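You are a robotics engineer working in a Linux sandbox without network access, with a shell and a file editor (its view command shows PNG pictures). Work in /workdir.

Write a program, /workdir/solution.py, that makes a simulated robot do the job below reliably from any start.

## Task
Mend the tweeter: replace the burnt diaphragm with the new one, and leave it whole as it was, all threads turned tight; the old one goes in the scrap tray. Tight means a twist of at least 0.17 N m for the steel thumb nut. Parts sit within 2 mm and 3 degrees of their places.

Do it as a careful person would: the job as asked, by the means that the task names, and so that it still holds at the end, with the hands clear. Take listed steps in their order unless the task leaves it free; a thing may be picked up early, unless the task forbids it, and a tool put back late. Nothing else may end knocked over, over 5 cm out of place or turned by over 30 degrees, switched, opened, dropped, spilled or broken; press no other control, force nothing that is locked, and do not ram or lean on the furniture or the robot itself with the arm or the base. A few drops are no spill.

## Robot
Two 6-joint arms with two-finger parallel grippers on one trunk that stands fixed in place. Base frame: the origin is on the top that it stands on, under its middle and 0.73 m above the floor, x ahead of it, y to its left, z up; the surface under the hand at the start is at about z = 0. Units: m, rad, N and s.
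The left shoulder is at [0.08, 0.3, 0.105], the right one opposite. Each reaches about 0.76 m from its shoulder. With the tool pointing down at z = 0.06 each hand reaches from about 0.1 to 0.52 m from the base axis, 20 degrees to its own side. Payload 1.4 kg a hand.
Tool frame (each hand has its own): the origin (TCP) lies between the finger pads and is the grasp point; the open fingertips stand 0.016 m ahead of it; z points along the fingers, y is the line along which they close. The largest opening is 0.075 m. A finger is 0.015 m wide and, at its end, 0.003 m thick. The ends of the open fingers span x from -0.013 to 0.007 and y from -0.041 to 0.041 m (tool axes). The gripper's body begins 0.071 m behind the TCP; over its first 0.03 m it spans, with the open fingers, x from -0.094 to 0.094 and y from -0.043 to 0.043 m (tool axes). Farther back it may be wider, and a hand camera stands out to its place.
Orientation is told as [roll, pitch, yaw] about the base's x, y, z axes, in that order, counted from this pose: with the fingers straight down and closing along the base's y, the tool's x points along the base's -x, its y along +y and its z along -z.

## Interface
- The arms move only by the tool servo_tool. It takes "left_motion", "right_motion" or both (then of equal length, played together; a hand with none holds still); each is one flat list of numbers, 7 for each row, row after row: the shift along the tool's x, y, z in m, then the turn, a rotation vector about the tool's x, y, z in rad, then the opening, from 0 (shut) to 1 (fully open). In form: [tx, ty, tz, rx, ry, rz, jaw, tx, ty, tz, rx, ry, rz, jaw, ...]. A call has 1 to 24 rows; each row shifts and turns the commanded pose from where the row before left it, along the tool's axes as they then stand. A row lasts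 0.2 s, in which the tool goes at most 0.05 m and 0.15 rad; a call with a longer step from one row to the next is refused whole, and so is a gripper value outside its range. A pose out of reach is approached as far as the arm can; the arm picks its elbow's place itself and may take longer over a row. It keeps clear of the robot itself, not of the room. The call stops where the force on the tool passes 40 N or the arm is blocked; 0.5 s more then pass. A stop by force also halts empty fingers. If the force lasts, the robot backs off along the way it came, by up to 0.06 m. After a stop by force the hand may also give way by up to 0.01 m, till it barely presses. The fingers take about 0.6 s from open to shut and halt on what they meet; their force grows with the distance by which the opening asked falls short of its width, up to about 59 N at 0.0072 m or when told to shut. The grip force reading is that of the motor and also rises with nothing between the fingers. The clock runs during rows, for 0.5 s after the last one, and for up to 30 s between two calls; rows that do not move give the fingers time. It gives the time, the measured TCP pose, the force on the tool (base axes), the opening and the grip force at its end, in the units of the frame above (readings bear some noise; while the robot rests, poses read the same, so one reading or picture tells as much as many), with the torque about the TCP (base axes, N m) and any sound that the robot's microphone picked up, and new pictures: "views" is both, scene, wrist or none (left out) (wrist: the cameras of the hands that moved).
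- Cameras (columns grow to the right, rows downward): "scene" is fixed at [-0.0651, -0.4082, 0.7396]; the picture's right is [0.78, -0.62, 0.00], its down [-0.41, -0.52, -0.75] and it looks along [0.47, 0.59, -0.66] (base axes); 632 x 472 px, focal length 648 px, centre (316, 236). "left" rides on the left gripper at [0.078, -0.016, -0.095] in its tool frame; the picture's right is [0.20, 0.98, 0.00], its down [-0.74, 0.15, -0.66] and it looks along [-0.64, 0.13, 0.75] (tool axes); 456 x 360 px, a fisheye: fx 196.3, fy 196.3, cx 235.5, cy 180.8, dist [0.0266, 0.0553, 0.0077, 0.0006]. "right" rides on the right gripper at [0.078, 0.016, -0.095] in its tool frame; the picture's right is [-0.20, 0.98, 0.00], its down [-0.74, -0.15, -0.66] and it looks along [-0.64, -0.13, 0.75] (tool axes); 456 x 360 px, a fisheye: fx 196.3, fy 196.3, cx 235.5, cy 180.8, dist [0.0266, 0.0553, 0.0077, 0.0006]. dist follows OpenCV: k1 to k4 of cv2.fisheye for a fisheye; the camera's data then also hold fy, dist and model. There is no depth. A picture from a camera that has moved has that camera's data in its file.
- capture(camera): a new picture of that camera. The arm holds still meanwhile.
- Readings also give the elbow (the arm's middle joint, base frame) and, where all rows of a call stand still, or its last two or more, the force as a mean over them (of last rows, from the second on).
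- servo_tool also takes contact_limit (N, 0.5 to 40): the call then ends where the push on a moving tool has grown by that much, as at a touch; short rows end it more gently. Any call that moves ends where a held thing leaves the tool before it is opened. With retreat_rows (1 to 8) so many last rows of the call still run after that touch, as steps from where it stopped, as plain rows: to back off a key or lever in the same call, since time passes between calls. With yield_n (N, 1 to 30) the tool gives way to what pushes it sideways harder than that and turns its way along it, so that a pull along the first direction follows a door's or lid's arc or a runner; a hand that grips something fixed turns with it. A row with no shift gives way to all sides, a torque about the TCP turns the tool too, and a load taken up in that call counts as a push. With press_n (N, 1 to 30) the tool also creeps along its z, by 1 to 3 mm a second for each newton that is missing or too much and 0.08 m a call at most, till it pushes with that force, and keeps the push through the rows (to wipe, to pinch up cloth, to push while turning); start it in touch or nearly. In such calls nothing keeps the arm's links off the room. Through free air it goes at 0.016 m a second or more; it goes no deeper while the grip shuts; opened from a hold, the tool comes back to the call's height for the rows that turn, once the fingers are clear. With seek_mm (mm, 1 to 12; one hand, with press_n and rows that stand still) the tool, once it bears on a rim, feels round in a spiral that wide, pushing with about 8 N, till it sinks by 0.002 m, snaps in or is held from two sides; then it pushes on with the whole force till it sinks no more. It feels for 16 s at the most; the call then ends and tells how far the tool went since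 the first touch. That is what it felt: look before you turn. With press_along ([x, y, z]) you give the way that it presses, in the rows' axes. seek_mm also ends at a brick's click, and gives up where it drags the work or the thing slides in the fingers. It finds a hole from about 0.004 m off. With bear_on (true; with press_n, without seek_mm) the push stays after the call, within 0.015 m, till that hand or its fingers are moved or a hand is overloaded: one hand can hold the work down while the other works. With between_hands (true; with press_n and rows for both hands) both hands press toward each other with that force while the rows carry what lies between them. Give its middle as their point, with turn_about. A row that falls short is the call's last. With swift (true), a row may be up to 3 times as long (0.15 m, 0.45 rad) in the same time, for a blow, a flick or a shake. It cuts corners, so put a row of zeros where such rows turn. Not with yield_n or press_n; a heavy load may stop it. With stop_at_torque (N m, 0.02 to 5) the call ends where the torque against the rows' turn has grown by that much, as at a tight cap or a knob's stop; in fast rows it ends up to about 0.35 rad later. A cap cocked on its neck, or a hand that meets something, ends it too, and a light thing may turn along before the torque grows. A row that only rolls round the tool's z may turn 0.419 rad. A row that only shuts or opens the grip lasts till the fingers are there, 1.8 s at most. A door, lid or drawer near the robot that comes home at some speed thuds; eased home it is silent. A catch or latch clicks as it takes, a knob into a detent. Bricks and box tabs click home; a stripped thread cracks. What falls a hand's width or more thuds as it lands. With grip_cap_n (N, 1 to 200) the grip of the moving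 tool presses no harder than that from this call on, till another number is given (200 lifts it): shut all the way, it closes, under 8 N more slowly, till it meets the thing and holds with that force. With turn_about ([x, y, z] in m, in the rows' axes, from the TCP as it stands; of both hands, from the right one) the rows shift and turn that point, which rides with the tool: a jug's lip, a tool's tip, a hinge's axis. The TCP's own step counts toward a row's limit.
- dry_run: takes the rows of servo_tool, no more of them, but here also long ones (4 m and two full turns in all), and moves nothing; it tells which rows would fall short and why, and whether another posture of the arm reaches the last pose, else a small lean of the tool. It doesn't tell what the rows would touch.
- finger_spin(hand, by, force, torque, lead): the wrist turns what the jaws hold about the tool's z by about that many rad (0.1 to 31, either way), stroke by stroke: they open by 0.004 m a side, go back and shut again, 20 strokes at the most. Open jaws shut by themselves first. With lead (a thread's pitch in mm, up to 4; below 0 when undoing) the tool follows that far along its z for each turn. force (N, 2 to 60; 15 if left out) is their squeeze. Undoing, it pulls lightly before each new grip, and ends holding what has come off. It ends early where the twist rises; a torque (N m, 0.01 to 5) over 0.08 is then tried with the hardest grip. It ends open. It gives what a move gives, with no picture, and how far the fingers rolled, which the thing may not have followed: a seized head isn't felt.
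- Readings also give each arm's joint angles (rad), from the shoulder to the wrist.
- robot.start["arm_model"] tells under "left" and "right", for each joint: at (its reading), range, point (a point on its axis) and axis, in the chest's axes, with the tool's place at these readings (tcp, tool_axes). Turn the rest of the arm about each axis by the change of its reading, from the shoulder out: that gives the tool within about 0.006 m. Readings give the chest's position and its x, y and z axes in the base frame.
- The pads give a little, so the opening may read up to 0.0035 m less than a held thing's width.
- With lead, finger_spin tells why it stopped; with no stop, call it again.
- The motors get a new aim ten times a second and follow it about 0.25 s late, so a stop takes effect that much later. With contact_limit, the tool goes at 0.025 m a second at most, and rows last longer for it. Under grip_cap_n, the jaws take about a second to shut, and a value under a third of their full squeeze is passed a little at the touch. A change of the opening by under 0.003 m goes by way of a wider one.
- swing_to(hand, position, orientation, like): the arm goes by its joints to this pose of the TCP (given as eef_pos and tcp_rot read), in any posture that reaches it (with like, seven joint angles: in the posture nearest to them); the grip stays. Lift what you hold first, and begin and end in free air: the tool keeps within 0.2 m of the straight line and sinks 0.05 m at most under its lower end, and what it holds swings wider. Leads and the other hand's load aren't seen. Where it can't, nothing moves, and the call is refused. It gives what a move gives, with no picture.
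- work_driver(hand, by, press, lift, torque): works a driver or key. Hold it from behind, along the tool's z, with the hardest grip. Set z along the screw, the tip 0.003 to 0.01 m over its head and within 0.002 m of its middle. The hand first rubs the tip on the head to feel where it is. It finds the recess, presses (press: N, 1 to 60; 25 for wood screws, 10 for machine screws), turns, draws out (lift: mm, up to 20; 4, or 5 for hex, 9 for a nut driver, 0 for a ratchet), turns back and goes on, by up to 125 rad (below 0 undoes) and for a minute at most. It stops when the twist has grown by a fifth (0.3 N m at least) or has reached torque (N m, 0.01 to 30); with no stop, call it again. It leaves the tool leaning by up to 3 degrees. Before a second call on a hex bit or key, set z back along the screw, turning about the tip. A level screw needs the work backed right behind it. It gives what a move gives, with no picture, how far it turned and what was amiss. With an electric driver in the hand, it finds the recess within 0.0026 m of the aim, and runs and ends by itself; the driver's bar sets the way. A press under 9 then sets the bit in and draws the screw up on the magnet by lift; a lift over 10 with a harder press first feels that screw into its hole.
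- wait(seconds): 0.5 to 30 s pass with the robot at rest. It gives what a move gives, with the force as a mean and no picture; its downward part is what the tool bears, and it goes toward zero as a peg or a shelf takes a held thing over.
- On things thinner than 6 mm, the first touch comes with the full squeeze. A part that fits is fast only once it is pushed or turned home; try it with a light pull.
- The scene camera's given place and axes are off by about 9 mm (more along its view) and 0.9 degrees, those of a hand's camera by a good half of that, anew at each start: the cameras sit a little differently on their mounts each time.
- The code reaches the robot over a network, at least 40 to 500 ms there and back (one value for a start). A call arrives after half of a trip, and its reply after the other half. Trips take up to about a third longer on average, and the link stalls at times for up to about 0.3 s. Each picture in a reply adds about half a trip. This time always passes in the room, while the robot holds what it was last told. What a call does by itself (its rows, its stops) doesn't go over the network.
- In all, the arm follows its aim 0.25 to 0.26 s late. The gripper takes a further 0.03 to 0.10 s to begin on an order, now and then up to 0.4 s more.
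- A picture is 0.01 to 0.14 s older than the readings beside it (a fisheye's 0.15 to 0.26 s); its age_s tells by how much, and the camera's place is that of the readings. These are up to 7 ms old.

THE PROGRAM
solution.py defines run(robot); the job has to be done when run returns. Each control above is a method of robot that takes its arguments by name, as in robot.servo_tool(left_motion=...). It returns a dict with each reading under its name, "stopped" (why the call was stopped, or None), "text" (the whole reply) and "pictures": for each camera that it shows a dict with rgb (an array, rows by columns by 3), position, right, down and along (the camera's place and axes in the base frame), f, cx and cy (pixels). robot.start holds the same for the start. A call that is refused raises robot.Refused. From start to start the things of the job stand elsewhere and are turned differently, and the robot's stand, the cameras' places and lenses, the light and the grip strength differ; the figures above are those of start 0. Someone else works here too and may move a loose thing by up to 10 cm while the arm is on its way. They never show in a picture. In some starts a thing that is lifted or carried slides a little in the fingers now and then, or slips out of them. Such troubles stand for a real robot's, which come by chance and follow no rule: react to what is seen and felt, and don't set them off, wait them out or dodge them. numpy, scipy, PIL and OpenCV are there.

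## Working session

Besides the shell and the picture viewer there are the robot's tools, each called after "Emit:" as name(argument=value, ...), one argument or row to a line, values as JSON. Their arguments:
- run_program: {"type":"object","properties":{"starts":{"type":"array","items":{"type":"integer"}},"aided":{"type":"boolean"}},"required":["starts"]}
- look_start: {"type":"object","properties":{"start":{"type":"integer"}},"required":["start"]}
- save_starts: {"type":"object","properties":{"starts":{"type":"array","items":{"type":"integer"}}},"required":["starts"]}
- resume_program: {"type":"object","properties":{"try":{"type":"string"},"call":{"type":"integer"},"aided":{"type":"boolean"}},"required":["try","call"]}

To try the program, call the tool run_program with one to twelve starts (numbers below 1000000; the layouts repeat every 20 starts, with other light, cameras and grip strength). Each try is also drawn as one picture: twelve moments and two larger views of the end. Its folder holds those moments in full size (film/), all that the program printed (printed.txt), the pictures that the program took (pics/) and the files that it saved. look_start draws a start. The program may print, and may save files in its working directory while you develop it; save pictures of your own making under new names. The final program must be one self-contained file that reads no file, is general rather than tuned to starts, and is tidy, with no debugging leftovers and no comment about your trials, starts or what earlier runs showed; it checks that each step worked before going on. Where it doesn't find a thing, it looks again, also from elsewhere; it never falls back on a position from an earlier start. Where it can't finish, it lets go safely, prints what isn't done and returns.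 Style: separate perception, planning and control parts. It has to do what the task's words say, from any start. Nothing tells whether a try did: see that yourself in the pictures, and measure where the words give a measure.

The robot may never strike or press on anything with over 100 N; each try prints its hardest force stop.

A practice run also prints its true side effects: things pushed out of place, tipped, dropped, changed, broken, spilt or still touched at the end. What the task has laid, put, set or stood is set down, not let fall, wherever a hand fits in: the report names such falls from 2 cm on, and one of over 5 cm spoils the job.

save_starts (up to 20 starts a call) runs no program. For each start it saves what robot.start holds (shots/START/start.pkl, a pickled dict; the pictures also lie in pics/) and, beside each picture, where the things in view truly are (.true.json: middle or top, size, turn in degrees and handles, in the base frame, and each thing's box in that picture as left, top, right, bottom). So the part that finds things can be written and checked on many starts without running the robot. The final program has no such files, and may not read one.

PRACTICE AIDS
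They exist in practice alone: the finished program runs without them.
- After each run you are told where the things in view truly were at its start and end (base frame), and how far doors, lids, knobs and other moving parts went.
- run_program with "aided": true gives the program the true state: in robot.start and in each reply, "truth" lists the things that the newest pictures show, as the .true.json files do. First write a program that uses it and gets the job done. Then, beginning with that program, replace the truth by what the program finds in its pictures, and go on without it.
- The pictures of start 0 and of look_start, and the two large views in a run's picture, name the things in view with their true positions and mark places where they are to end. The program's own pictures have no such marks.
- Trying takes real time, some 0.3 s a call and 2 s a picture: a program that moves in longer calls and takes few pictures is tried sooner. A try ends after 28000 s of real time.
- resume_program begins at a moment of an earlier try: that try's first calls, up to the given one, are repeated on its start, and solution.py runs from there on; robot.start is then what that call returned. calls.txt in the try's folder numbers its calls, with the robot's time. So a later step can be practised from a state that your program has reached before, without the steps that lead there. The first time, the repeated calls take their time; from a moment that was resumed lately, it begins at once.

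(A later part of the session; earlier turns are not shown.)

```bash
cd /workdir && sed -n 1,420p src/c_perception.py
```

```text
# ---------------------------------------------------------------------------------------------
# Perception
# ---------------------------------------------------------------------------------------------

class View:
    """A picture of the hand's camera, with the camera's place in the tool and in the world."""

    def __init__(self, picture, opening, mount):
        self.rgb = picture["rgb"].astype(np.float32)
        self.focal, self.lens = picture["f"], picture["dist"]
        self.centre = np.array([picture["cx"], picture["cy"]])
        self.read = camera_pose(picture)
        self.pose, self.mount = self.read, mount
        self.opening, self.hand = opening, fingers(opening) + [PALM]
        red, green, blue = np.moveaxis(self.rgb, 2, 0)
        self.grey = (red + green + blue) / 3
        tint = (blue - red) / (blue + red + 10)
        bluish = tint >= min(0.1, tint.max())
        self.board = tint / max(np.median(tint[bluish]), 0.1)
        redness = (red - green) / (red + green + 10)
        brown = (ndimage.gaussian_filter(redness, 0.8) - np.median(redness[bluish]) - 0.12) / 0.085
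        brown = np.clip(brown, 0, 1) * (brown < 2.5) * (self.grey < 0.8 * np.median(self.grey[bluish]))
        # For each colour: an image for placing edges, and one that is near 1 on that colour.
        self.cues = {"dark": (red - blue, 1 - self.board),
                     "red": (red - green, redness / 0.38),
                     "brown": (50 * brown, brown),
                     "yellow": (green - blue, (green - blue) / (green + blue + 10) / 0.55)}

    @property
    def eye(self):
        return self.pose[:3, 3]

    @property
    def tool(self):
        return self.pose @ inverse(self.mount)

    def bend(self, angle):
        return angle * np.polyval(np.r_[self.lens[::-1], 1], angle * angle)

    def pixels(self, points):
        """Pixels of points that are told in the camera's frame."""
        radius = np.hypot(points[..., 0], points[..., 1]) + 1e-12
        scale = self.focal * self.bend(np.arctan2(radius, points[..., 2])) / radius
        return points[..., :2] * scale[..., None] + self.centre

    def project(self, points):
        return self.pixels(carry(inverse(self.pose), points))

    def rays(self, pixels):
        offset = (pixels - self.centre) / self.focal
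        radius = norm(offset, -1)[..., None] + 1e-12
        table = np.linspace(0, 1.5, 3000)
        angle = np.interp(radius, self.bend(table), table)
        return np.concatenate([offset * np.sin(angle) / radius, np.cos(angle)], -1)

    def on_level(self, pixels, level):
        """The points at this height that the pixels show."""
        rays = self.rays(pixels) @ self.pose[:3, :3].T
        return self.eye + rays * (level - self.eye[2]) / np.minimum(rays[..., 2:], -1e-3)

    def sample(self, image, pixels):
        return ndimage.map_coordinates(image, [pixels[..., 1], pixels[..., 0]], order=1,
                                       mode="nearest")

    def clear(self, pixels):
        """Which pixels lie in the picture and do not show the hand."""
        size = np.array(self.grey.shape[::-1])
        inside = (pixels > 3).all(-1) & (pixels < size - 4).all(-1)
        inside &= norm(pixels - self.centre, -1) < size[0] / 2
        rays = self.rays(pixels) @ self.mount[:3, :3].T
        return inside & ~np.any([part.crossed(self.mount[:3, 3], rays) for part in self.hand], 0)

    def plan(self, plane, half, cell):
        """A grid on a plane, as points in the world and as pixels."""
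        x, y = (np.arange(-round(size / cell), round(size / cell) + 1) * cell for size in half)
        x, y = np.meshgrid(x, y, indexing="ij")
        points = carry(plane, np.stack([x, y, np.zeros_like(x)], -1))
        return points, self.project(points)

    def edges(self, rim, cue, window):
        """Seeks the edge of a colour across a rim: which rows show it, where, and the normals."""
        pixels = self.project(rim[:, :3])
        along = self.project(rim[:, :3] + 1e-4 * rim[:, 6:]) - pixels
        outward = self.project(rim[:, :3] + 1e-4 * rim[:, 3:6]) - pixels
        normals = np.c_[along[:, 1], -along[:, 0]] / (norm(along, 1)[:, None] + 1e-12)
        normals *= np.sign((normals * outward).sum(1))[:, None]
        steps = np.arange(-window - 3, window + 3.01, 0.5)
        lines = pixels[:, None] + normals[:, None] * steps[:, None]
        fall = -2 * ndimage.gaussian_filter1d(self.sample(cue[0], lines), 1.6, axis=1, order=1)
        share = self.sample(cue[1], lines)
        score = np.where((np.roll(share, 5, 1) > 0.6) & (np.roll(share, -5, 1) < 0.5), fall, 0)
        rows, best = np.arange(len(rim)), score[:, 6:-6].argmax(1) + 6
        before, peak, after = (fall[rows, best + step] for step in (-1, 0, 1))
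        fine = np.clip(0.5 * (before - after) / (before - 2 * peak + after - 1e-9), -1, 1)
        found = pixels + normals * (steps[best] + 0.5 * fine - 0.13)[:, None]
        shown = (score[rows, best] > 3) & (peak >= before) & (peak >= after)
        shown &= self.clear(pixels) & self.clear(found)
        return shown, found[shown], normals[shown]

    def outline(self, thing, others):
        """The rim points of a thing that form its outline here and that no other thing hides."""
        rim = placed(thing.pose, thing.kind.outline)
        beside = rim[:, :3] + 0.0004 * rim[:, 3:6]
        free = self.clear(self.project(beside))
        free &= ~thing.crossed(self.eye, beside, thing.kind.coloured)
        for other in others:
            free &= ~other.crossed(self.eye, beside)
        return thing.kind.outline[free]


def camera_pose(picture):
    return frame(picture["position"], np.c_[picture["right"], picture["down"], picture["along"]])


def robust_step(residuals, state, prior, information, noise, window):
    """One robust Gauss-Newton step. Gives the new state and its information."""
    first = residuals(state)
    slopes = np.array([residuals(state + 1e-6 * unit) - first for unit in np.eye(len(state))]).T
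    slopes, start = slopes * 1e6, state
    for tolerance in np.array([3, 3, 1, 1, 1, 1]) * max(window / 5, 0.4):
        error = first + slopes @ (state - start)
        weights = 1 / noise ** 2 / (1 + (error / (tolerance * np.where(noise < 0.5, 2.5, 1))) ** 2)
        total = information + slopes.T @ (slopes * weights[:, None])
        state = state - np.linalg.solve(
            total, information @ (state - prior) + slopes.T @ (weights * error))
    return state, total


def find_fingertips(view):
    """The fingertips that stand out against the board: points in the tool, and their pixels."""
    points, pixels = [], []
    to_camera = inverse(view.mount)
    lengths, widths = np.arange(-32, 22, 0.25), np.arange(-26, 26, 0.25)
    for side in (1, -1):
        tip = (FINGERTIP + (0, view.opening / 2, 0)) * (1, side, 1)
        expected = view.pixels(carry(to_camera, tip))
        ahead = expected - view.pixels(carry(to_camera, tip + (0, side * 0.001, -0.015)))
        ahead /= norm(ahead)
        across = np.array([-ahead[1], ahead[0]])
        patch = expected + lengths[:, None, None] * ahead + widths[:, None] * across
        labels = ndimage.label(view.sample(view.board, patch) < 0.5)[0]
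        if not labels[0].any():
            continue
        finger = labels == np.bincount(labels[0][labels[0] > 0]).argmax()
        end, width = np.flatnonzero(finger.any(1))[-1], finger.sum(1) * 0.25
        if not (50 <= end <= len(lengths) - 12 and 2.5 < width[end - 16] < 10
                and 6 < width[end - 48] < 17):
            continue
        warmth = view.sample(view.cues["dark"][0], patch)
        middle = int(np.flatnonzero(finger[end - 8]).mean())
        beyond = warmth[end + 8:end + 12, max(middle - 8, 0):middle + 8]
        level = (np.median(beyond) + np.median(warmth[end - 48][finger[end - 48]])) / 2
        labels = ndimage.label(warmth > level)[0]
        finger = labels == labels[end - 16, int(np.flatnonzero(finger[end - 16]).mean())]
        end = np.flatnonzero(finger.any(1))[-1]
        if 12 < end <= len(lengths) - 4:
            middle = np.nonzero(finger[end - 12:end - 5])[1].mean()
            points.append(tip)
            pixels.append(expected + lengths[end] * ahead + (widths[0] + 0.25 * middle) * across)
    return np.reshape(points, (-1, 3)), np.reshape(pixels, (-1, 2))


class Calibration:
    """Tells where the tool truly is. A Kalman filter learns the arm's errors from the pictures.

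    The world is tied to the board as it is first seen. The state holds the joints' offsets, their
    sag, the base's shift and tilt, the camera's mounting, the tweeter's place, and the joints'
    play, which is new in every picture.
    """

    OFFSETS, SAG, SHIFT, TILT = slice(0, 6), slice(6, 9), slice(9, 12), slice(12, 14)
    MOUNT, TWEETER, PLAY = slice(14, 20), slice(20, 22), slice(22, 28)
    SPREAD = np.r_[0.06, 0.02, 0.02, 0.06, 0.04, 0.04, 0.01, 0.02, 0.02, 0.03, 0.03, 0.015,
                   0.01, 0.02, [0.006] * 3, [0.01] * 3, 0.02, 0.02, [0.0015] * 3, [0.002] * 3]

    def __init__(self, start):
        self.linkage = Linkage(start, "left")
        self.told_mount = inverse(self.linkage.tool) @ camera_pose(start["pictures"]["left"])
        self.reset()

    def reset(self):
        self.state = np.zeros(len(self.SPREAD))
        self.state[self.SAG] = 0.015, 0.04, 0.01
        self.covariance = np.diag(self.SPREAD ** 2)

    def levers(self, joints):
        tool, points, axes = self.linkage.chain(joints)
        moments = np.cross(UP, (points[5] + tool[:3, 3]) / 2 - points[1:4])
        return (moments * axes[1:4]).sum(1) - (0.4, 0.27, 0.04)

    def twist(self, state, levers):
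        return state[self.OFFSETS] + state[self.PLAY] + np.r_[0, state[self.SAG] * levers, 0, 0]

    def base(self, state):
        return frame(state[self.SHIFT], turn(np.r_[state[self.TILT], 0]))

    def mount(self, state=None):
        return nudged(self.told_mount, (self.state if state is None else state)[self.MOUNT])

    def tool(self, joints, state=None, levers=None):
        """The true pose of the tool at these joint readings."""
        state = self.state if state is None else state
        levers = self.levers(joints) if levers is None else levers
        return self.base(state) @ self.linkage.chain(joints + self.twist(state, levers))[0]

    def joints(self, target, near):
        """The readings that bring the tool to a pose or near it, and their room to the limits."""
        target, joints = inverse(self.base(self.state)) @ target, near
        for _ in range(2):
            twist = self.twist(self.state, self.levers(joints))
            low = self.linkage.limits[:, 0] + np.maximum(twist, 0) + 0.03
            high = self.linkage.limits[:, 1] + np.minimum(twist, 0) - 0.03
            true, miss = self.linkage.solve(target, joints + twist, low, high)
            joints = true - twist
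        return joints, np.minimum(true - low, high - true).min() - miss

    def forget(self, part):
        self.covariance[part], self.covariance[:, part] = 0, 0
        self.covariance[part, part] = np.diag(self.SPREAD[part] ** 2)

    def absorb(self, view, near, board, tweeter, others, windows, tips=False, cue=None):
        """Learns from a picture and gives it its true pose. Tells the share of edges that agree.

        `tweeter` lists the magnet and what is fixed on it, `others` the things that hide edges.
        """
        joints = self.linkage.solve(view.read @ inverse(self.told_mount), near)[0]
        levers = self.levers(joints)
        self.forget(self.PLAY)
        self.state = np.r_[self.state[:self.PLAY.start], np.zeros(6)]
        self.covariance[self.TWEETER, self.TWEETER] += np.eye(2) * 0.00005 ** 2
        prior, state, information = self.state, self.state, np.linalg.inv(self.covariance)
        tip_points, tip_pixels = find_fingertips(view) if tips else (np.zeros((0, 3)), 0)
        edge = placed(board, BOARD_RIM) * np.r_[1, 1, 1, -1, -1, -1, 1, 1, 1]

        def camera(x):
            return self.tool(joints, x, levers) @ self.mount(x)

        def residuals(x):
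            points = rim[:, :3] + np.outer(rides, np.r_[(x - prior)[self.TWEETER], 0])
            across = ((view.pixels(carry(inverse(camera(x)), points)) - found) * normals).sum(1)
            at_tips = view.pixels(carry(inverse(self.mount(x)), tip_points)) - tip_pixels
            return np.r_[across, at_tips.ravel()]

        for window in windows:
            view.pose, view.mount = camera(state), self.mount(state)
            free = view.clear(view.project(edge[:, :3]))
            for thing in tweeter + others:
                free &= ~thing.crossed(view.eye, edge[:, :3])
            rim = np.vstack([edge[free]] + [
                placed(thing.pose, view.outline(thing, [t for t in tweeter + others if t != thing]))
                for thing in tweeter])
            sought = rides = np.arange(len(rim)) >= free.sum()
            moved = rim.copy()
            moved[rides, :2] += (state - prior)[self.TWEETER]
            shown, found, normals = view.edges(moved, cue or view.cues["dark"], window)
            rim, rides = rim[shown], rides[shown]
            noise = np.r_[np.full(len(rim), 0.6), np.full(2 * len(tip_points), 0.4)]
            state, total = robust_step(residuals, state, prior, information, noise, window)
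        self.state, self.covariance = state, np.linalg.inv(total)
        view.pose, view.mount = camera(state), self.mount(state)
        error = np.abs(residuals(state))
        agree = error[:len(rim)] < 1
        view.board_support = (agree & ~rides).sum(), (~sought).sum()
        view.tweeter_support = (agree & rides).sum(), sought.sum()
        return (state - prior)[self.TWEETER]


def board_cue(view):
    """A cue whose only edge is the outer one of the largest blue patch."""
    blue = ndimage.binary_opening(ndimage.gaussian_filter(view.board, 1) > 0.5, iterations=2)
    labels = ndimage.label(blue)[0]
    if not labels.any():
        return None
    patch = ndimage.binary_fill_holes(labels == np.bincount(labels[labels > 0]).argmax())
    return -50.0 * patch, 1.0 - patch


def find_board(view, cue):
    """A rough pose of the board, from its patch as it lies on the table."""
    points, pixels = view.plan(upright(*view.eye[:2], BOARD_TOP), (0.75, 0.75), 0.008)
    patch = points[(view.sample(cue[1], pixels) < 0.5) & view.clear(pixels)]
    if len(patch) < 1000:
        return None
    centre, size, angle = cv2.minAreaRect(patch[:, :2].astype(np.float32))
    yaw = np.radians(angle) + (np.pi / 2 if size[0] > size[1] else 0)
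    return upright(*centre, BOARD_TOP, wrap(yaw, np.pi))


def disc(radius, cell, inner=-1.0):
    steps = np.arange(-int(radius / cell), int(radius / cell) + 1) * cell
    distance = np.hypot(steps[:, None], steps)
    return ((distance <= radius) & (distance > inner)).astype(np.float32)


def colour_patches(view, kind, board, others, level=BOARD_TOP, margin=0.0, on=None):
    """Places at a level where a thing of this colour and size seems to stand, each with a score.

    They lie `on` a given thing, or else on the board or up to `margin` in front of it or behind it.
    """
    cell, height = 0.003, kind.height / 2
    points, pixels = view.plan(shifted(board, UP * (level + height - BOARD_TOP)),
                               BOARD_HALF + (margin, 0), cell)
    if kind is NUT:
        colour, seen = standout(view, pixels, board, others)
        bare, colour, seen = colour < 0.3, colour > 0.5, seen > 0
    else:
        seen = view.clear(pixels)
        for other in others:
            seen &= ~other.crossed(view.eye, points)
        bare = view.sample(view.board, pixels) > 0.5
        colour = view.sample(view.cues[kind.colour][1], pixels) > 0.65
    outside = beyond_board(board, view.on_level(pixels, BOARD_TOP))
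    if kind.colour == "dark":
        seen &= outside < -0.004
        for name in ("red", "yellow"):
            colour &= view.sample(view.cues[name][1], pixels) < 0.6

    def share(mask, kernel):
        return cv2.filter2D((mask & seen).astype(np.float32), -1, kernel / kernel.sum())

    inner, outer = disc(kind.radius, cell), disc(kind.radius * 1.9, cell, kind.radius * 1.4)
    score = share(colour, inner) - share(bare, inner) - share(colour, outer)
    score *= (outside < margin - 0.01 if on is None
              else apart(points, on.foot) < on.kind.radius + 0.8 * kind.radius)
    patches = []
    while score.max() > 0.25 and len(patches) < 6:
        near = apart(points, points.reshape(-1, 3)[score.argmax()]) < 1.5 * kind.radius
        patches.append((points[near & (score > score.max() - 0.03)].mean(0) - UP * height, score.max()))
        score[near] = 0
    return patches


def ring_samples(image, radius, cell, count):
    """For each cell of a grid, the values on a circle round it, with the circle's last."""
    shifts = [radius / cell * heading(angle) for angle in np.arange(count) * 2 * np.pi / count]
    return np.stack([cv2.warpAffine(image, np.float32([[1, 0, -x], [0, 1, -y]]), image.shape[::-1],
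                                    borderMode=cv2.BORDER_REPLICATE) for x, y, _ in shifts], -1)


def ring_contrast(image, radius, cell, count):
    return (ring_samples(image, radius + 0.0009, cell, count)
            - ring_samples(image, radius - 0.0009, cell, count))


def nut_response(shade, cell, edge=0.0123, even=0.008):
    """High in the middle of a disc that has a dark bore, an edge at one radius and none at another."""
    core = cv2.GaussianBlur(shade, (0, 0), 0.0009 / cell)
    around = np.sort(ring_samples(core, 0.0052, cell, 12), -1)
    bore = np.clip(around[..., 1] - core, 0, 0.35)
    bore += 0.3 * np.clip(ring_contrast(shade, 0.0025, cell, 12), -0.1, 0.5).mean(-1)
    wanted, unwanted = (np.minimum(np.abs(ring_contrast(shade, radius, cell, 24)), 0.3).mean(-1)
                        for radius in (edge, even))
    return bore + 1.5 * (wanted - unwanted)


def flange_response(shade, cell):
    """High in the middle of a nut that stands on its head."""
    return nut_response(shade, cell, 0.0085, 0.0123)


def hole_response(shade, cell):
    """High in the middle of a stud hole in an even surface, whatever shows through the hole."""
    edge = np.minimum(np.abs(ring_contrast(shade, 0.0028, cell, 16)), 0.35).mean(-1)
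    outside = np.minimum(np.abs(ring_contrast(shade, 0.0055, cell, 16)), 0.35).mean(-1)
    return 2 * (edge - outside)


def find_mark(view, plane, reach, response, doubt=0.0):
    """The best answer to a filter on a plane, within reach of its origin: pixel and score.

    An answer at the end of the reach has to be better by `doubt` than one in the middle.
    """
    cell = 0.0004 if reach < 0.02 else 0.0007
    points, pixels = view.plan(plane, (reach + 0.014,) * 2, cell)
    score = response(np.log(view.sample(view.grey, pixels) + 8).astype(np.float32), cell)
    score = cv2.GaussianBlur(score, (0, 0), 0.8)
    offset = norm(points - plane[:3, 3], -1) / reach
    allowed = (offset < 1) & view.clear(pixels)
    row, column = np.unravel_index(np.where(allowed, score - doubt * offset, -9).argmax(), score.shape)
    if not allowed[row, column]:
        return None, 0.0
    near = np.s_[row - 2:row + 3, column - 2:column + 3]
    weights = np.maximum(score[near] - 0.9 * score[row, column], 0)[..., None] + 1e-12
    return (pixels[near] * weights).sum((0, 1)) / weights.sum(), score[row, column]


def find_holes(view, cover, reach):
    """The cover's stud holes on the camera's side, as marks: view, point of the cover, pixel."""
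    toward, holes = carry(inverse(cover.pose), view.eye)[:2], []
    for place in STUD_PLACES:
        if place[:2] @ toward > -0.3 * norm(place) * norm(toward):
            point = place + UP * COVER_TOP
            pixel, score = find_mark(view, cover.pose @ frame(point), reach, hole_response)
            if score > 0.35:
                holes.append((view, point, pixel))
    return holes


def find_bore(view, nut, reach):
    """The pixel of the bore in the upper end of a standing nut, and its score."""
    if nut.toppled:
        return find_mark(view, nut.pose, reach, flange_response, 14 * reach)
    return find_mark(view, nut.pose @ frame(UP * NUT.height), reach, nut_response, 14 * reach)


def match_standing(view, nut, reach):
    """The middle of a nut that stands on a known level near its place, and the score of its bore."""
    pixel, score = find_bore(view, nut, reach)
    if pixel is None:
        return nut.middle, 0.0
    return view.on_level(pixel, nut.middle[2] + NUT.height / 2) - UP * NUT.height / 2, score


def beyond_board(board, points):
    """How far points lie outside the board's edge; below zero they lie over it."""
    over = np.abs(carry(inverse(board), points)[..., :2]) - BOARD_HALF + BOARD_CORNER
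    return norm(np.maximum(over, 0), -1) + np.minimum(over.max(-1), 0) - BOARD_CORNER
```

```bash
cd /workdir && sed -n 420,820p src/c_perception.py
```

```text
def standout(view, pixels, board, others):
    """How much pixels differ from the plain surface behind them, and where that can be told."""
    points = view.on_level(pixels, BOARD_TOP)
    beyond, free = beyond_board(board, points), view.clear(pixels)
    surfaces = []
    for other in sorted(others, key=lambda thing: (thing.kind is TRAY, -thing.middle[2])):
        covered = other.crossed(view.eye, points)
        if other.kind in (COVER, TRAY):
            surfaces.append(ndimage.binary_erosion(covered, iterations=2, border_value=1) & free)
        free &= ~ndimage.binary_dilation(covered)
    surfaces += [free & (beyond < -0.002), free & (beyond > 0.012) & (beyond < 0.12)]
    red, green, blue = (np.log(view.sample(view.rgb[..., i], pixels) + 8) for i in range(3))
    hue, shade = np.stack([red - blue, green - (red + blue) / 2], -1), (red + green + blue) / 3
    result = np.zeros(free.shape, np.float32)
    for surface in [surface for surface in surfaces if surface.any()]:
        usual = np.median(hue[surface], axis=0)
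        result[surface] = (norm(hue[surface] - usual, -1) / np.clip(norm(usual), 0.3, 0.8)
                           + np.maximum(shade[surface] - np.median(shade[surface]) - 0.25, 0))
    for name in ("red", "yellow"):
        result *= view.sample(view.cues[name][1], pixels) < 0.55
    return np.minimum(result, 1), np.any(surfaces, 0).astype(np.float32)


def steel_look(view, thing, pixels):
    """Which pixels would show a steel thing mirroring the room, and which would not show it at all."""
    eye = carry(inverse(thing.pose), view.eye)
    rays = view.rays(pixels) @ view.pose[:3, :3].T @ thing.pose[:3, :3]
    nearest, bright = np.full(rays.shape[:-1], np.inf), np.zeros(rays.shape[:-1], bool)
    for solid in thing.kind.solids:
        depth, normals = solid.meet(eye, rays)
        mirrored = rays - 2 * (rays * normals).sum(-1, keepdims=True) * normals
        bright = np.where(depth < nearest, mirrored @ thing.pose[2, :3] > 0, bright)
        nearest = np.minimum(depth, nearest)
    return [np.clip(2 * cv2.GaussianBlur(mask.astype(np.float32), (0, 0), 0.8) - 1, 0, 1)
            for mask in (bright, np.isinf(nearest))]


def match_shape(view, nut, reach, board, others):
    """The middle of a nut that rests near its place as it is turned, and how well its shape fits."""
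    scale = view.focal / norm(nut.middle - view.eye)
    size, margin = int(0.023 * scale), int(reach * scale) + 1
    steps = np.arange(-size - margin, size + margin + 1)
    pixels = np.stack(np.meshgrid(steps, steps), -1) + view.project(nut.middle)
    seen, known = standout(view, pixels, board, others)
    seen = np.minimum(seen / max(np.quantile(seen, 1 - 0.25 * (size / len(steps)) ** 2), 0.5), 1)
    bright, beside = steel_look(view, nut, pixels[margin:-margin, margin:-margin])
    misfit = (cv2.matchTemplate((1 - seen) ** 2 * known + 0.7 * (1 - known), bright, cv2.TM_CCORR)
              + cv2.matchTemplate(seen ** 2, beside, cv2.TM_CCORR))
    row, column = np.unravel_index(misfit.argmin(), misfit.shape)
    return (view.on_level(pixels[row + size, column + size], nut.middle[2]),
            1 - misfit.min() / (bright.sum() + 1e-9))


def face_evidence(views, thing):
    """From -1 to 1: how clearly the views show the sign of the face that should be turned to them."""
    if thing.kind.sign is None:
        return 0.0
    radius, height = thing.kind.sign
    ring, contrasts = placed(thing.pose, circle(radius, height)), []
    for view in views:
        toward = view.eye - ring[:, :3].mean(0)
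        if toward @ thing.axis * (1 if height else -1) > 0.3 * norm(toward):
            inner, outer = (view.sample(view.grey, view.project(ring[:, :3] + step * ring[:, 3:6]))
                            for step in (-0.0018, 0.0018))
            contrasts.append(np.median(np.abs(np.log((inner + 8) / (outer + 8)))))
    return np.clip(np.log(np.mean(contrasts) / 0.05 + 1e-9), -1, 1) if contrasts else 0.0


def fit(views, thing, spread, others, windows, marks=(), axes=np.eye(3), pivot=0.0):
    """The thing's pose that fits its outline and marks best, and the share that bears it out.

    `spread` tells how far it may have shifted along and turned about `axes`; it turns about the
    point that lies `pivot` above its foot.
    """
    state, information = np.zeros(6), np.diag(1 / np.square(spread))
    middle = thing.pose @ frame(UP * pivot)
    colour = "dark" if thing.kind in (NUT, TRAY) else thing.kind.colour

    def pose(x):
        return nudged(middle, np.r_[axes @ x[:3], axes @ x[3:]]) @ frame(-UP * pivot)

    def residuals(x):
        now = pose(x)
        return np.concatenate(
            [((view.project(carry(now, rim[:, :3])) - found) * normals).sum(1)
             for view, rim, found, normals in edges]
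            + [view.project(carry(now, point)) - pixel for view, point, pixel in marks])

    for window in windows:
        edges, sought = [], 0
        for view in views:
            outline = view.outline(Thing(thing.kind, pose(state)), others)
            shown, found, normals = view.edges(placed(pose(state), outline), view.cues[colour], window)
            edges.append((view, outline[shown], found, normals))
            sought += max(len(outline), 40 if thing.kind is TRAY else 24)
        count = sum(len(rim) for _, rim, _, _ in edges)
        noise = np.r_[np.full(count, 0.6), np.full(2 * len(marks), 0.3)]
        state = robust_step(residuals, state, np.zeros(6), information, noise, window)[0]
    agree = np.abs(residuals(state)) < 1
    return pose(state), (agree[:count].sum() + 6 * agree[count:].reshape(-1, 2).all(1).sum()) / sought


class Scene:
    """What is known of the board and the things on it, kept up to date from the pictures."""

    def __init__(self, calibration):
        self.calibration = calibration
        self.board = self.magnet = self.tray = None
        self.things = []
        self.stud_turns = []

    def add(self, kind, pose, carrier=None):
        self.things.append(Thing(kind, pose, carrier))
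        return self.things[-1]

    def seat(self, kind, stud=0):
        """The place of a part in the tweeter."""
        if kind is NUT:
            return self.magnet.pose @ frame(STUD_PLACES[stud] + UP * (PLATE_TOP + COVER_TOP))
        return self.magnet.pose @ frame(UP * (CAP_SEAT if kind is CAP else PLATE_TOP))

    def besides(self, thing):
        return [other for other in [self.magnet] + self.things
                if other is not thing and not other.lost]

    def free_studs(self, nut):
        """The studs that no other nut is on."""
        taken = [other.foot for other in self.besides(nut) if other.carrier is self.magnet]
        return [stud for stud in range(3)
                if all(apart(self.seat(NUT, stud)[:3, 3], foot) > 0.01 for foot in taken)]

    def fixed(self):
        """The bodies that make the tweeter's outline."""
        return [self.magnet] + [thing for thing in self.things
                                if thing.kind is COVER and thing.carrier is self.magnet]

    def ground(self, place):
        """The height of what lies under a place: the tray's floor, the board or the table."""
        tray = self.tray
        if not tray.lost and (np.abs(carry(inverse(tray.pose), place)[:2]) < TRAY_HALF).all():
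            return BOARD_TOP + TRAY_WALL
        return BOARD_TOP if beyond_board(self.board, place) < 0 else 0.0

    def observe(self, view, joints, windows=(8, 4, 2.5, 2), tips=False):
        """Gives a picture its true pose, from the edges of the board and the tweeter."""
        fixed = [] if self.magnet.lost else self.fixed()
        loose = [thing for thing in self.besides(None) if thing not in fixed]
        shift = self.calibration.absorb(view, joints, self.board, fixed, loose, windows, tips)
        self.magnet.put(shifted(self.magnet.pose, np.r_[shift, 0]))

    def find_board(self, view, joints):
        """Ties the world to the board. Tells whether the picture shows it."""
        calibration, cue = self.calibration, board_cue(view)
        view.pose = told = calibration.tool(joints) @ calibration.mount()
        board = find_board(view, cue) if cue else None
        if board is None:
            return False
        calibration.absorb(view, joints, board, [], [], (50, 30, 16, 8), cue=cue)
        board = told @ inverse(view.pose) @ board
        board = upright(*board[:2, 3], BOARD_TOP, yaw_of(board))
        calibration.reset()
        calibration.absorb(view, joints, board, [], [], (50, 30, 16, 8), cue=cue)
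        calibration.absorb(view, joints, board, [], [], (4, 2.5, 2))
        if not borne_out(view.board_support):
            calibration.reset()
            return False
        self.board = board
        return True

    def find_tweeter(self, view, joints):
        """Looks for the tweeter, which is closed at first. Tells whether the picture shows it."""
        closed = self.magnet is None or len(self.fixed()) > 1
        yaw = yaw_of(self.board if self.magnet is None else self.magnet.pose)
        loose = [thing for thing in self.things if thing.carrier is not self.magnet]
        level = BOARD_TOP if closed else -0.005
        for place, _ in colour_patches(view, MAGNET, self.board, loose, level):
            pose = upright(*place[:2], BOARD_TOP, yaw)
            body, cover = Thing(MAGNET, pose), Thing(COVER, shifted(pose, UP * PLATE_TOP))
            before = self.calibration.state, self.calibration.covariance.copy()
            self.calibration.forget(Calibration.TWEETER)
            shift = self.calibration.absorb(view, joints, self.board, [body, cover][:1 + closed],
                                            loose, (22, 14, 8, 4, 2.5, 2))
            if borne_out(view.tweeter_support):
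                self.magnet = self.magnet or body
                self.magnet.put(shifted(pose, np.r_[shift, 0]))
                self.magnet.lost = False
                return True
            self.calibration.state, self.calibration.covariance = before
        return False

    def find_studs(self, view):
        """Refines the tweeter's turn from the bores of the nuts that sit on it."""
        top = PLATE_TOP + COVER_TOP + NUT.height
        if not self.stud_turns:
            pixels = [find_mark(view, self.magnet.pose @ frame(UP * top), 0.055, nut_response)]
        else:
            pixels = [find_mark(view, self.magnet.pose @ frame(place + UP * top), 0.008,
                                nut_response) for place in STUD_PLACES]
        for pixel in [pixel for pixel, score in pixels if score > 0.5]:
            place = view.on_level(pixel, BOARD_TOP + top) - self.magnet.foot
            if abs(norm(place[:2]) - norm(STUD_PLACES[0])) < 0.003:
                known = yaw_of(self.magnet.pose)
                turned = wrap(np.arctan2(place[1], place[0]) - known, STUD_ANGLES[1])
                self.stud_turns.append(known + turned)
        if self.stud_turns:
            self.magnet.put(upright(*self.magnet.foot, np.median(self.stud_turns)))

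    def hiders(self, thing):
        """The things that would spoil this one's outline."""
        return [other for other in self.besides(thing) if thing.kind not in (NEW, CAP, BURNT)
                or other.top > thing.top + 0.001 and other.kind not in (MAGNET, TRAY)]

    def match(self, views, thing, reach, free=False):
        """The pose of a resting thing within reach of its place, and the share that bears it out.

        Only a `free` one may also rest higher or lower, or be tilted otherwise, than it is thought to.
        """
        kind = TOPPLED_CAP if thing.kind is CAP and thing.toppled else thing.kind
        others = self.hiders(thing)
        spread = np.r_[2 * reach, 2 * reach, (0.02, 0.3, 0.3) if free else (2e-4, 2e-3, 2e-3), 0.3]
        windows = [window for window in (30, 16) if window < 1600 * reach] + [10, 5, 2.5, 2]
        if kind is TRAY:
            starts = [(thing.pose @ upright(0, 0, 0, eighths * np.pi / 4), []) for eighths in range(4)]
        elif kind is COVER and thing.carrier is not self.magnet and not thing.toppled:
            pose = fit(views, thing, spread, others, windows, pivot=kind.waist)[0]
            turns = [pose @ upright(0, 0, 0, turned) for turned in (0, 0.7, -0.7)[:1 + 2 * free]]
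            starts = [(start, [hole for view in views
                               for hole in find_holes(view, Thing(COVER, start), reach)])
                      for start in turns] + [(pose, [])]
            windows = windows[-3:]
        else:
            starts = [(thing.pose, [])]
        return max((fit(views, Thing(kind, start), spread, others, windows, holes, pivot=kind.waist)
                    for start, holes in starts), key=lambda result: result[1])

    def match_nut(self, views, nut, reach):
        """The pose of a nut that rests near its place as it is thought to, and how well it shows."""
        if abs(nut.axis[2]) > 0.6:
            found = [match_standing(view, nut, reach) for view in views]
        else:
            found = [match_shape(view, nut, reach, self.board, self.besides(nut)) for view in views]
        middles, scores = np.array([middle for middle, _ in found]), [score for _, score in found]
        discord = max(norm(middles[0] - middles[-1]) - 0.004, 0)
        return shifted(nut.pose, middles.mean(0) - nut.middle), np.mean(scores) - 50 * discord

    def locate(self, view, thing, reach=0.008):
        """The pose of a thing that rests within reach of where it is thought to be, or None."""
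        if thing.kind is NUT:
            pose, score = self.match_nut([view], thing, reach)
            return pose if score > 0.45 else None
        pose, support = self.match([view], thing, reach)
        return pose if support > 0.52 else None

    def gauge(self, view, nut, height):
        """The pose of an upright nut whose foot is at a known height, or None."""
        guess = Thing(NUT, shifted(nut.pose, UP * (height - nut.foot[2])))
        pose, score = self.match_nut([view], guess, 0.01)
        return pose if score > 0.12 else None

    def in_hand(self, view, thing, tool):
        """The pose of a held thing, which may have slid or swung between the pads, or None."""
        spread, marks = np.r_[0.001, 0.0005, 0.003, 0.01, 0.05, 0.02], []
        if thing.kind is NUT:
            pixel, score = find_bore(view, thing, 0.016)
            marks = [(view, UP * NUT.height, pixel)] if score > 0.12 else []
        elif thing.kind is COVER and thing.foot[2] > BOARD_TOP + 0.05:
            marks = find_holes(view, thing, 0.008)
        pose, support = fit([view], thing, spread, self.hiders(thing), (10, 5, 2.5, 2), marks,
                            turn(UP * hand_yaw(tool)), thing.kind.grip[0] + 0.005)
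        return pose if support >= (0.2 if thing.kind is NUT else 0.5) else None

    # Seeking what is lost

    def find_on_stud(self, view, nut):
        """Looks for a nut on the studs that no other nut is known to be on."""
        for stud in self.free_studs(nut):
            guess = Thing(NUT, shifted(self.seat(NUT, stud), UP * THREAD_LENGTH / 2))
            if find_bore(view, guess, 0.004)[1] > 0.5:
                nut.put(shifted(guess.pose, UP * THREAD_LENGTH / 2), self.magnet)
                return True
        return False

    def find_in_tray(self, view, thing):
        """Looks in the tray for a patch of the thing's size that is neither tray nor board."""
        cell, height = 0.002, thing.kind.height / 2
        points, pixels = view.plan(shifted(self.tray.pose, UP * (TRAY_WALL + height)), TRAY_HALF, cell)
        foreign = (view.clear(pixels) & (view.sample(view.cues["yellow"][1], pixels) < 0.45)
                   & (view.sample(view.board, pixels) < 0.5))
        kernel = disc(0.8 * thing.kind.radius, cell)
        share = cv2.filter2D(foreign.astype(np.float32), -1, kernel / kernel.sum(),
                             borderType=cv2.BORDER_CONSTANT)
        if share.max() < 0.75:
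            return False
        thing.put(upright(*(points[share > share.max() - 0.05].mean(0) - UP * height)), self.tray)
        return True

    def find_tray(self, view):
        matches = [self.match([view], guess, 0.015) for guess in self.guesses(view, self.tray)]
        pose, support = max(matches, key=lambda result: result[1], default=(None, 0))
        if support > 0.52:
            self.tray.put(pose)
        return support > 0.52

    def find(self, view, thing, joints):
        """Finds what one picture is enough for: the tweeter, the tray, and parts that are on them."""
        if thing is self.magnet:
            return self.find_tweeter(view, joints)
        if thing is self.tray:
            return self.find_tray(view)
        return (thing.kind is NUT and self.find_on_stud(view, thing)
                or thing.kind is BURNT and self.find_in_tray(view, thing))

    def guesses(self, view, thing, margin=0.0):
        """Where a lost thing may be, the likeliest first. A toppled part may be as it was left."""
        kind, known = thing.kind, self.besides(thing)
        patches = [(np.r_[place[:2], self.ground(place)], score)
                   for place, score in colour_patches(view, kind, self.board, known, margin=margin)]
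        if kind is NUT:
            for cover in [other for other in known if other.kind is COVER]:
                level = cover.foot[2] + COVER_TOP
                patches += [(place, score + 0.2) for place, score
                            in colour_patches(view, kind, self.board, known, level, on=cover)]
        elif kind is not TRAY:
            loose = [other for other in known if self.magnet not in (other, other.carrier)]
            for level in (0.025, 0.055):
                patches += colour_patches(view, kind, self.board, loose, level, on=self.magnet)
        patches.sort(key=lambda patch: 2 * max(apart(patch[0], thing.middle), 0.1) - patch[1])
        guesses = [Thing(kind, upright(*place)) for place, _ in patches]
        return [Thing(kind, thing.pose)] + guesses if thing.toppled and kind is not NUT else guesses

    def identify_nut(self, views, guess):
        """Tells by its shape and its bore whether a nut stands, stands on its head, or lies."""
        others = self.besides(None)

        def match(tilt, yaw, place, reach):
            axes = turn(UP * yaw) @ turn((0, tilt, 0))
            nut = Thing(NUT, resting(NUT, axes, np.r_[place[:2], guess.foot[2]]))
            pose, score = self.match_nut(views, nut, reach)
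            nut.put(pose)
            if abs(axes[2, 2]) > 0.6:
                score += np.mean([match_shape(view, nut, 0, self.board, others)[1] for view in views])
            known = any(norm(nut.middle - other.middle) < 0.018 for other in others)
            return 0 if known else score, yaw, nut

        def best(matches):
            return max(matches, key=lambda result: result[0])

        on_foot, on_head = (best(match(tilt, 0, guess.foot, reach) for reach in (0.012, 0.025))
                            for tilt in (0, np.pi))
        if max(on_foot[0], on_head[0]) > 1.15:
            return (on_foot if on_foot[0] > on_head[0] + 0.35 else on_head)[2].pose
        _, yaw, nut = best(match(np.pi / 2, step * np.pi / 8, guess.foot, 0.02) for step in range(16))
        score, _, nut = best(match(np.pi / 2, yaw + step * 0.08, nut.middle, 0.005)
                             for step in range(-3, 4))
        return nut.pose if score > 0.5 else None

    def identify(self, views, guess):
        """The pose of a thing that two close views show near a guess, however it rests, or None."""
        kind = guess.kind
        if kind is NUT:
            return self.identify_nut(views, guess)

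        def support(thing):
            """The height that the thing would rest on."""
            seat = self.seat(kind)[:3, 3]
            return seat[2] if norm(thing.foot - seat) < 0.005 else self.ground(thing.middle)

        def match(axes, credit=0.0):
            start = Thing(kind, resting(kind, axes, np.r_[guess.middle[:2], guess.bottom]))
            pose, share = self.match(views, start, 0.02, free=True)
            thing = Thing(kind, pose)
            sunk = max(support(thing) - thing.bottom - 0.003, 0)
            return share + credit + 0.15 * face_evidence(views, thing) - 50 * sunk, share, thing

        tilts = [np.zeros(3)] + [0.6 * heading(quarters * np.pi / 2) for quarters in range(4)]
        ways_up = (np.eye(3), UPSIDE_DOWN) if kind.sign else (np.eye(3),)
        matches = [match(turn(tilt) @ way_up) for way_up in ways_up for tilt in tilts]
        matches += [match(guess.pose[:3, :3], 0.1)] if guess.toppled else []
        merit, share, thing = max(matches, key=lambda result: result[0])
        if min(merit, share) < 0.52 or self.magnet.contains(thing.middle):
            return None
        if abs(thing.axis[2]) > 0.98 and thing.bottom < support(thing) + 0.004:
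            axes = turn(UP * yaw_of(thing.pose)) @ ways_up[int(thing.upturned)]
            start = Thing(kind, resting(kind, axes, np.r_[thing.middle[:2], support(thing)]))
            level, level_share = self.match(views, start, 0.005)
            if level_share > 0.85 * share:
                return level
        return thing.pose


def borne_out(support):
    agree, sought = support
    return agree >= max(20, 0.5 * sought)
```

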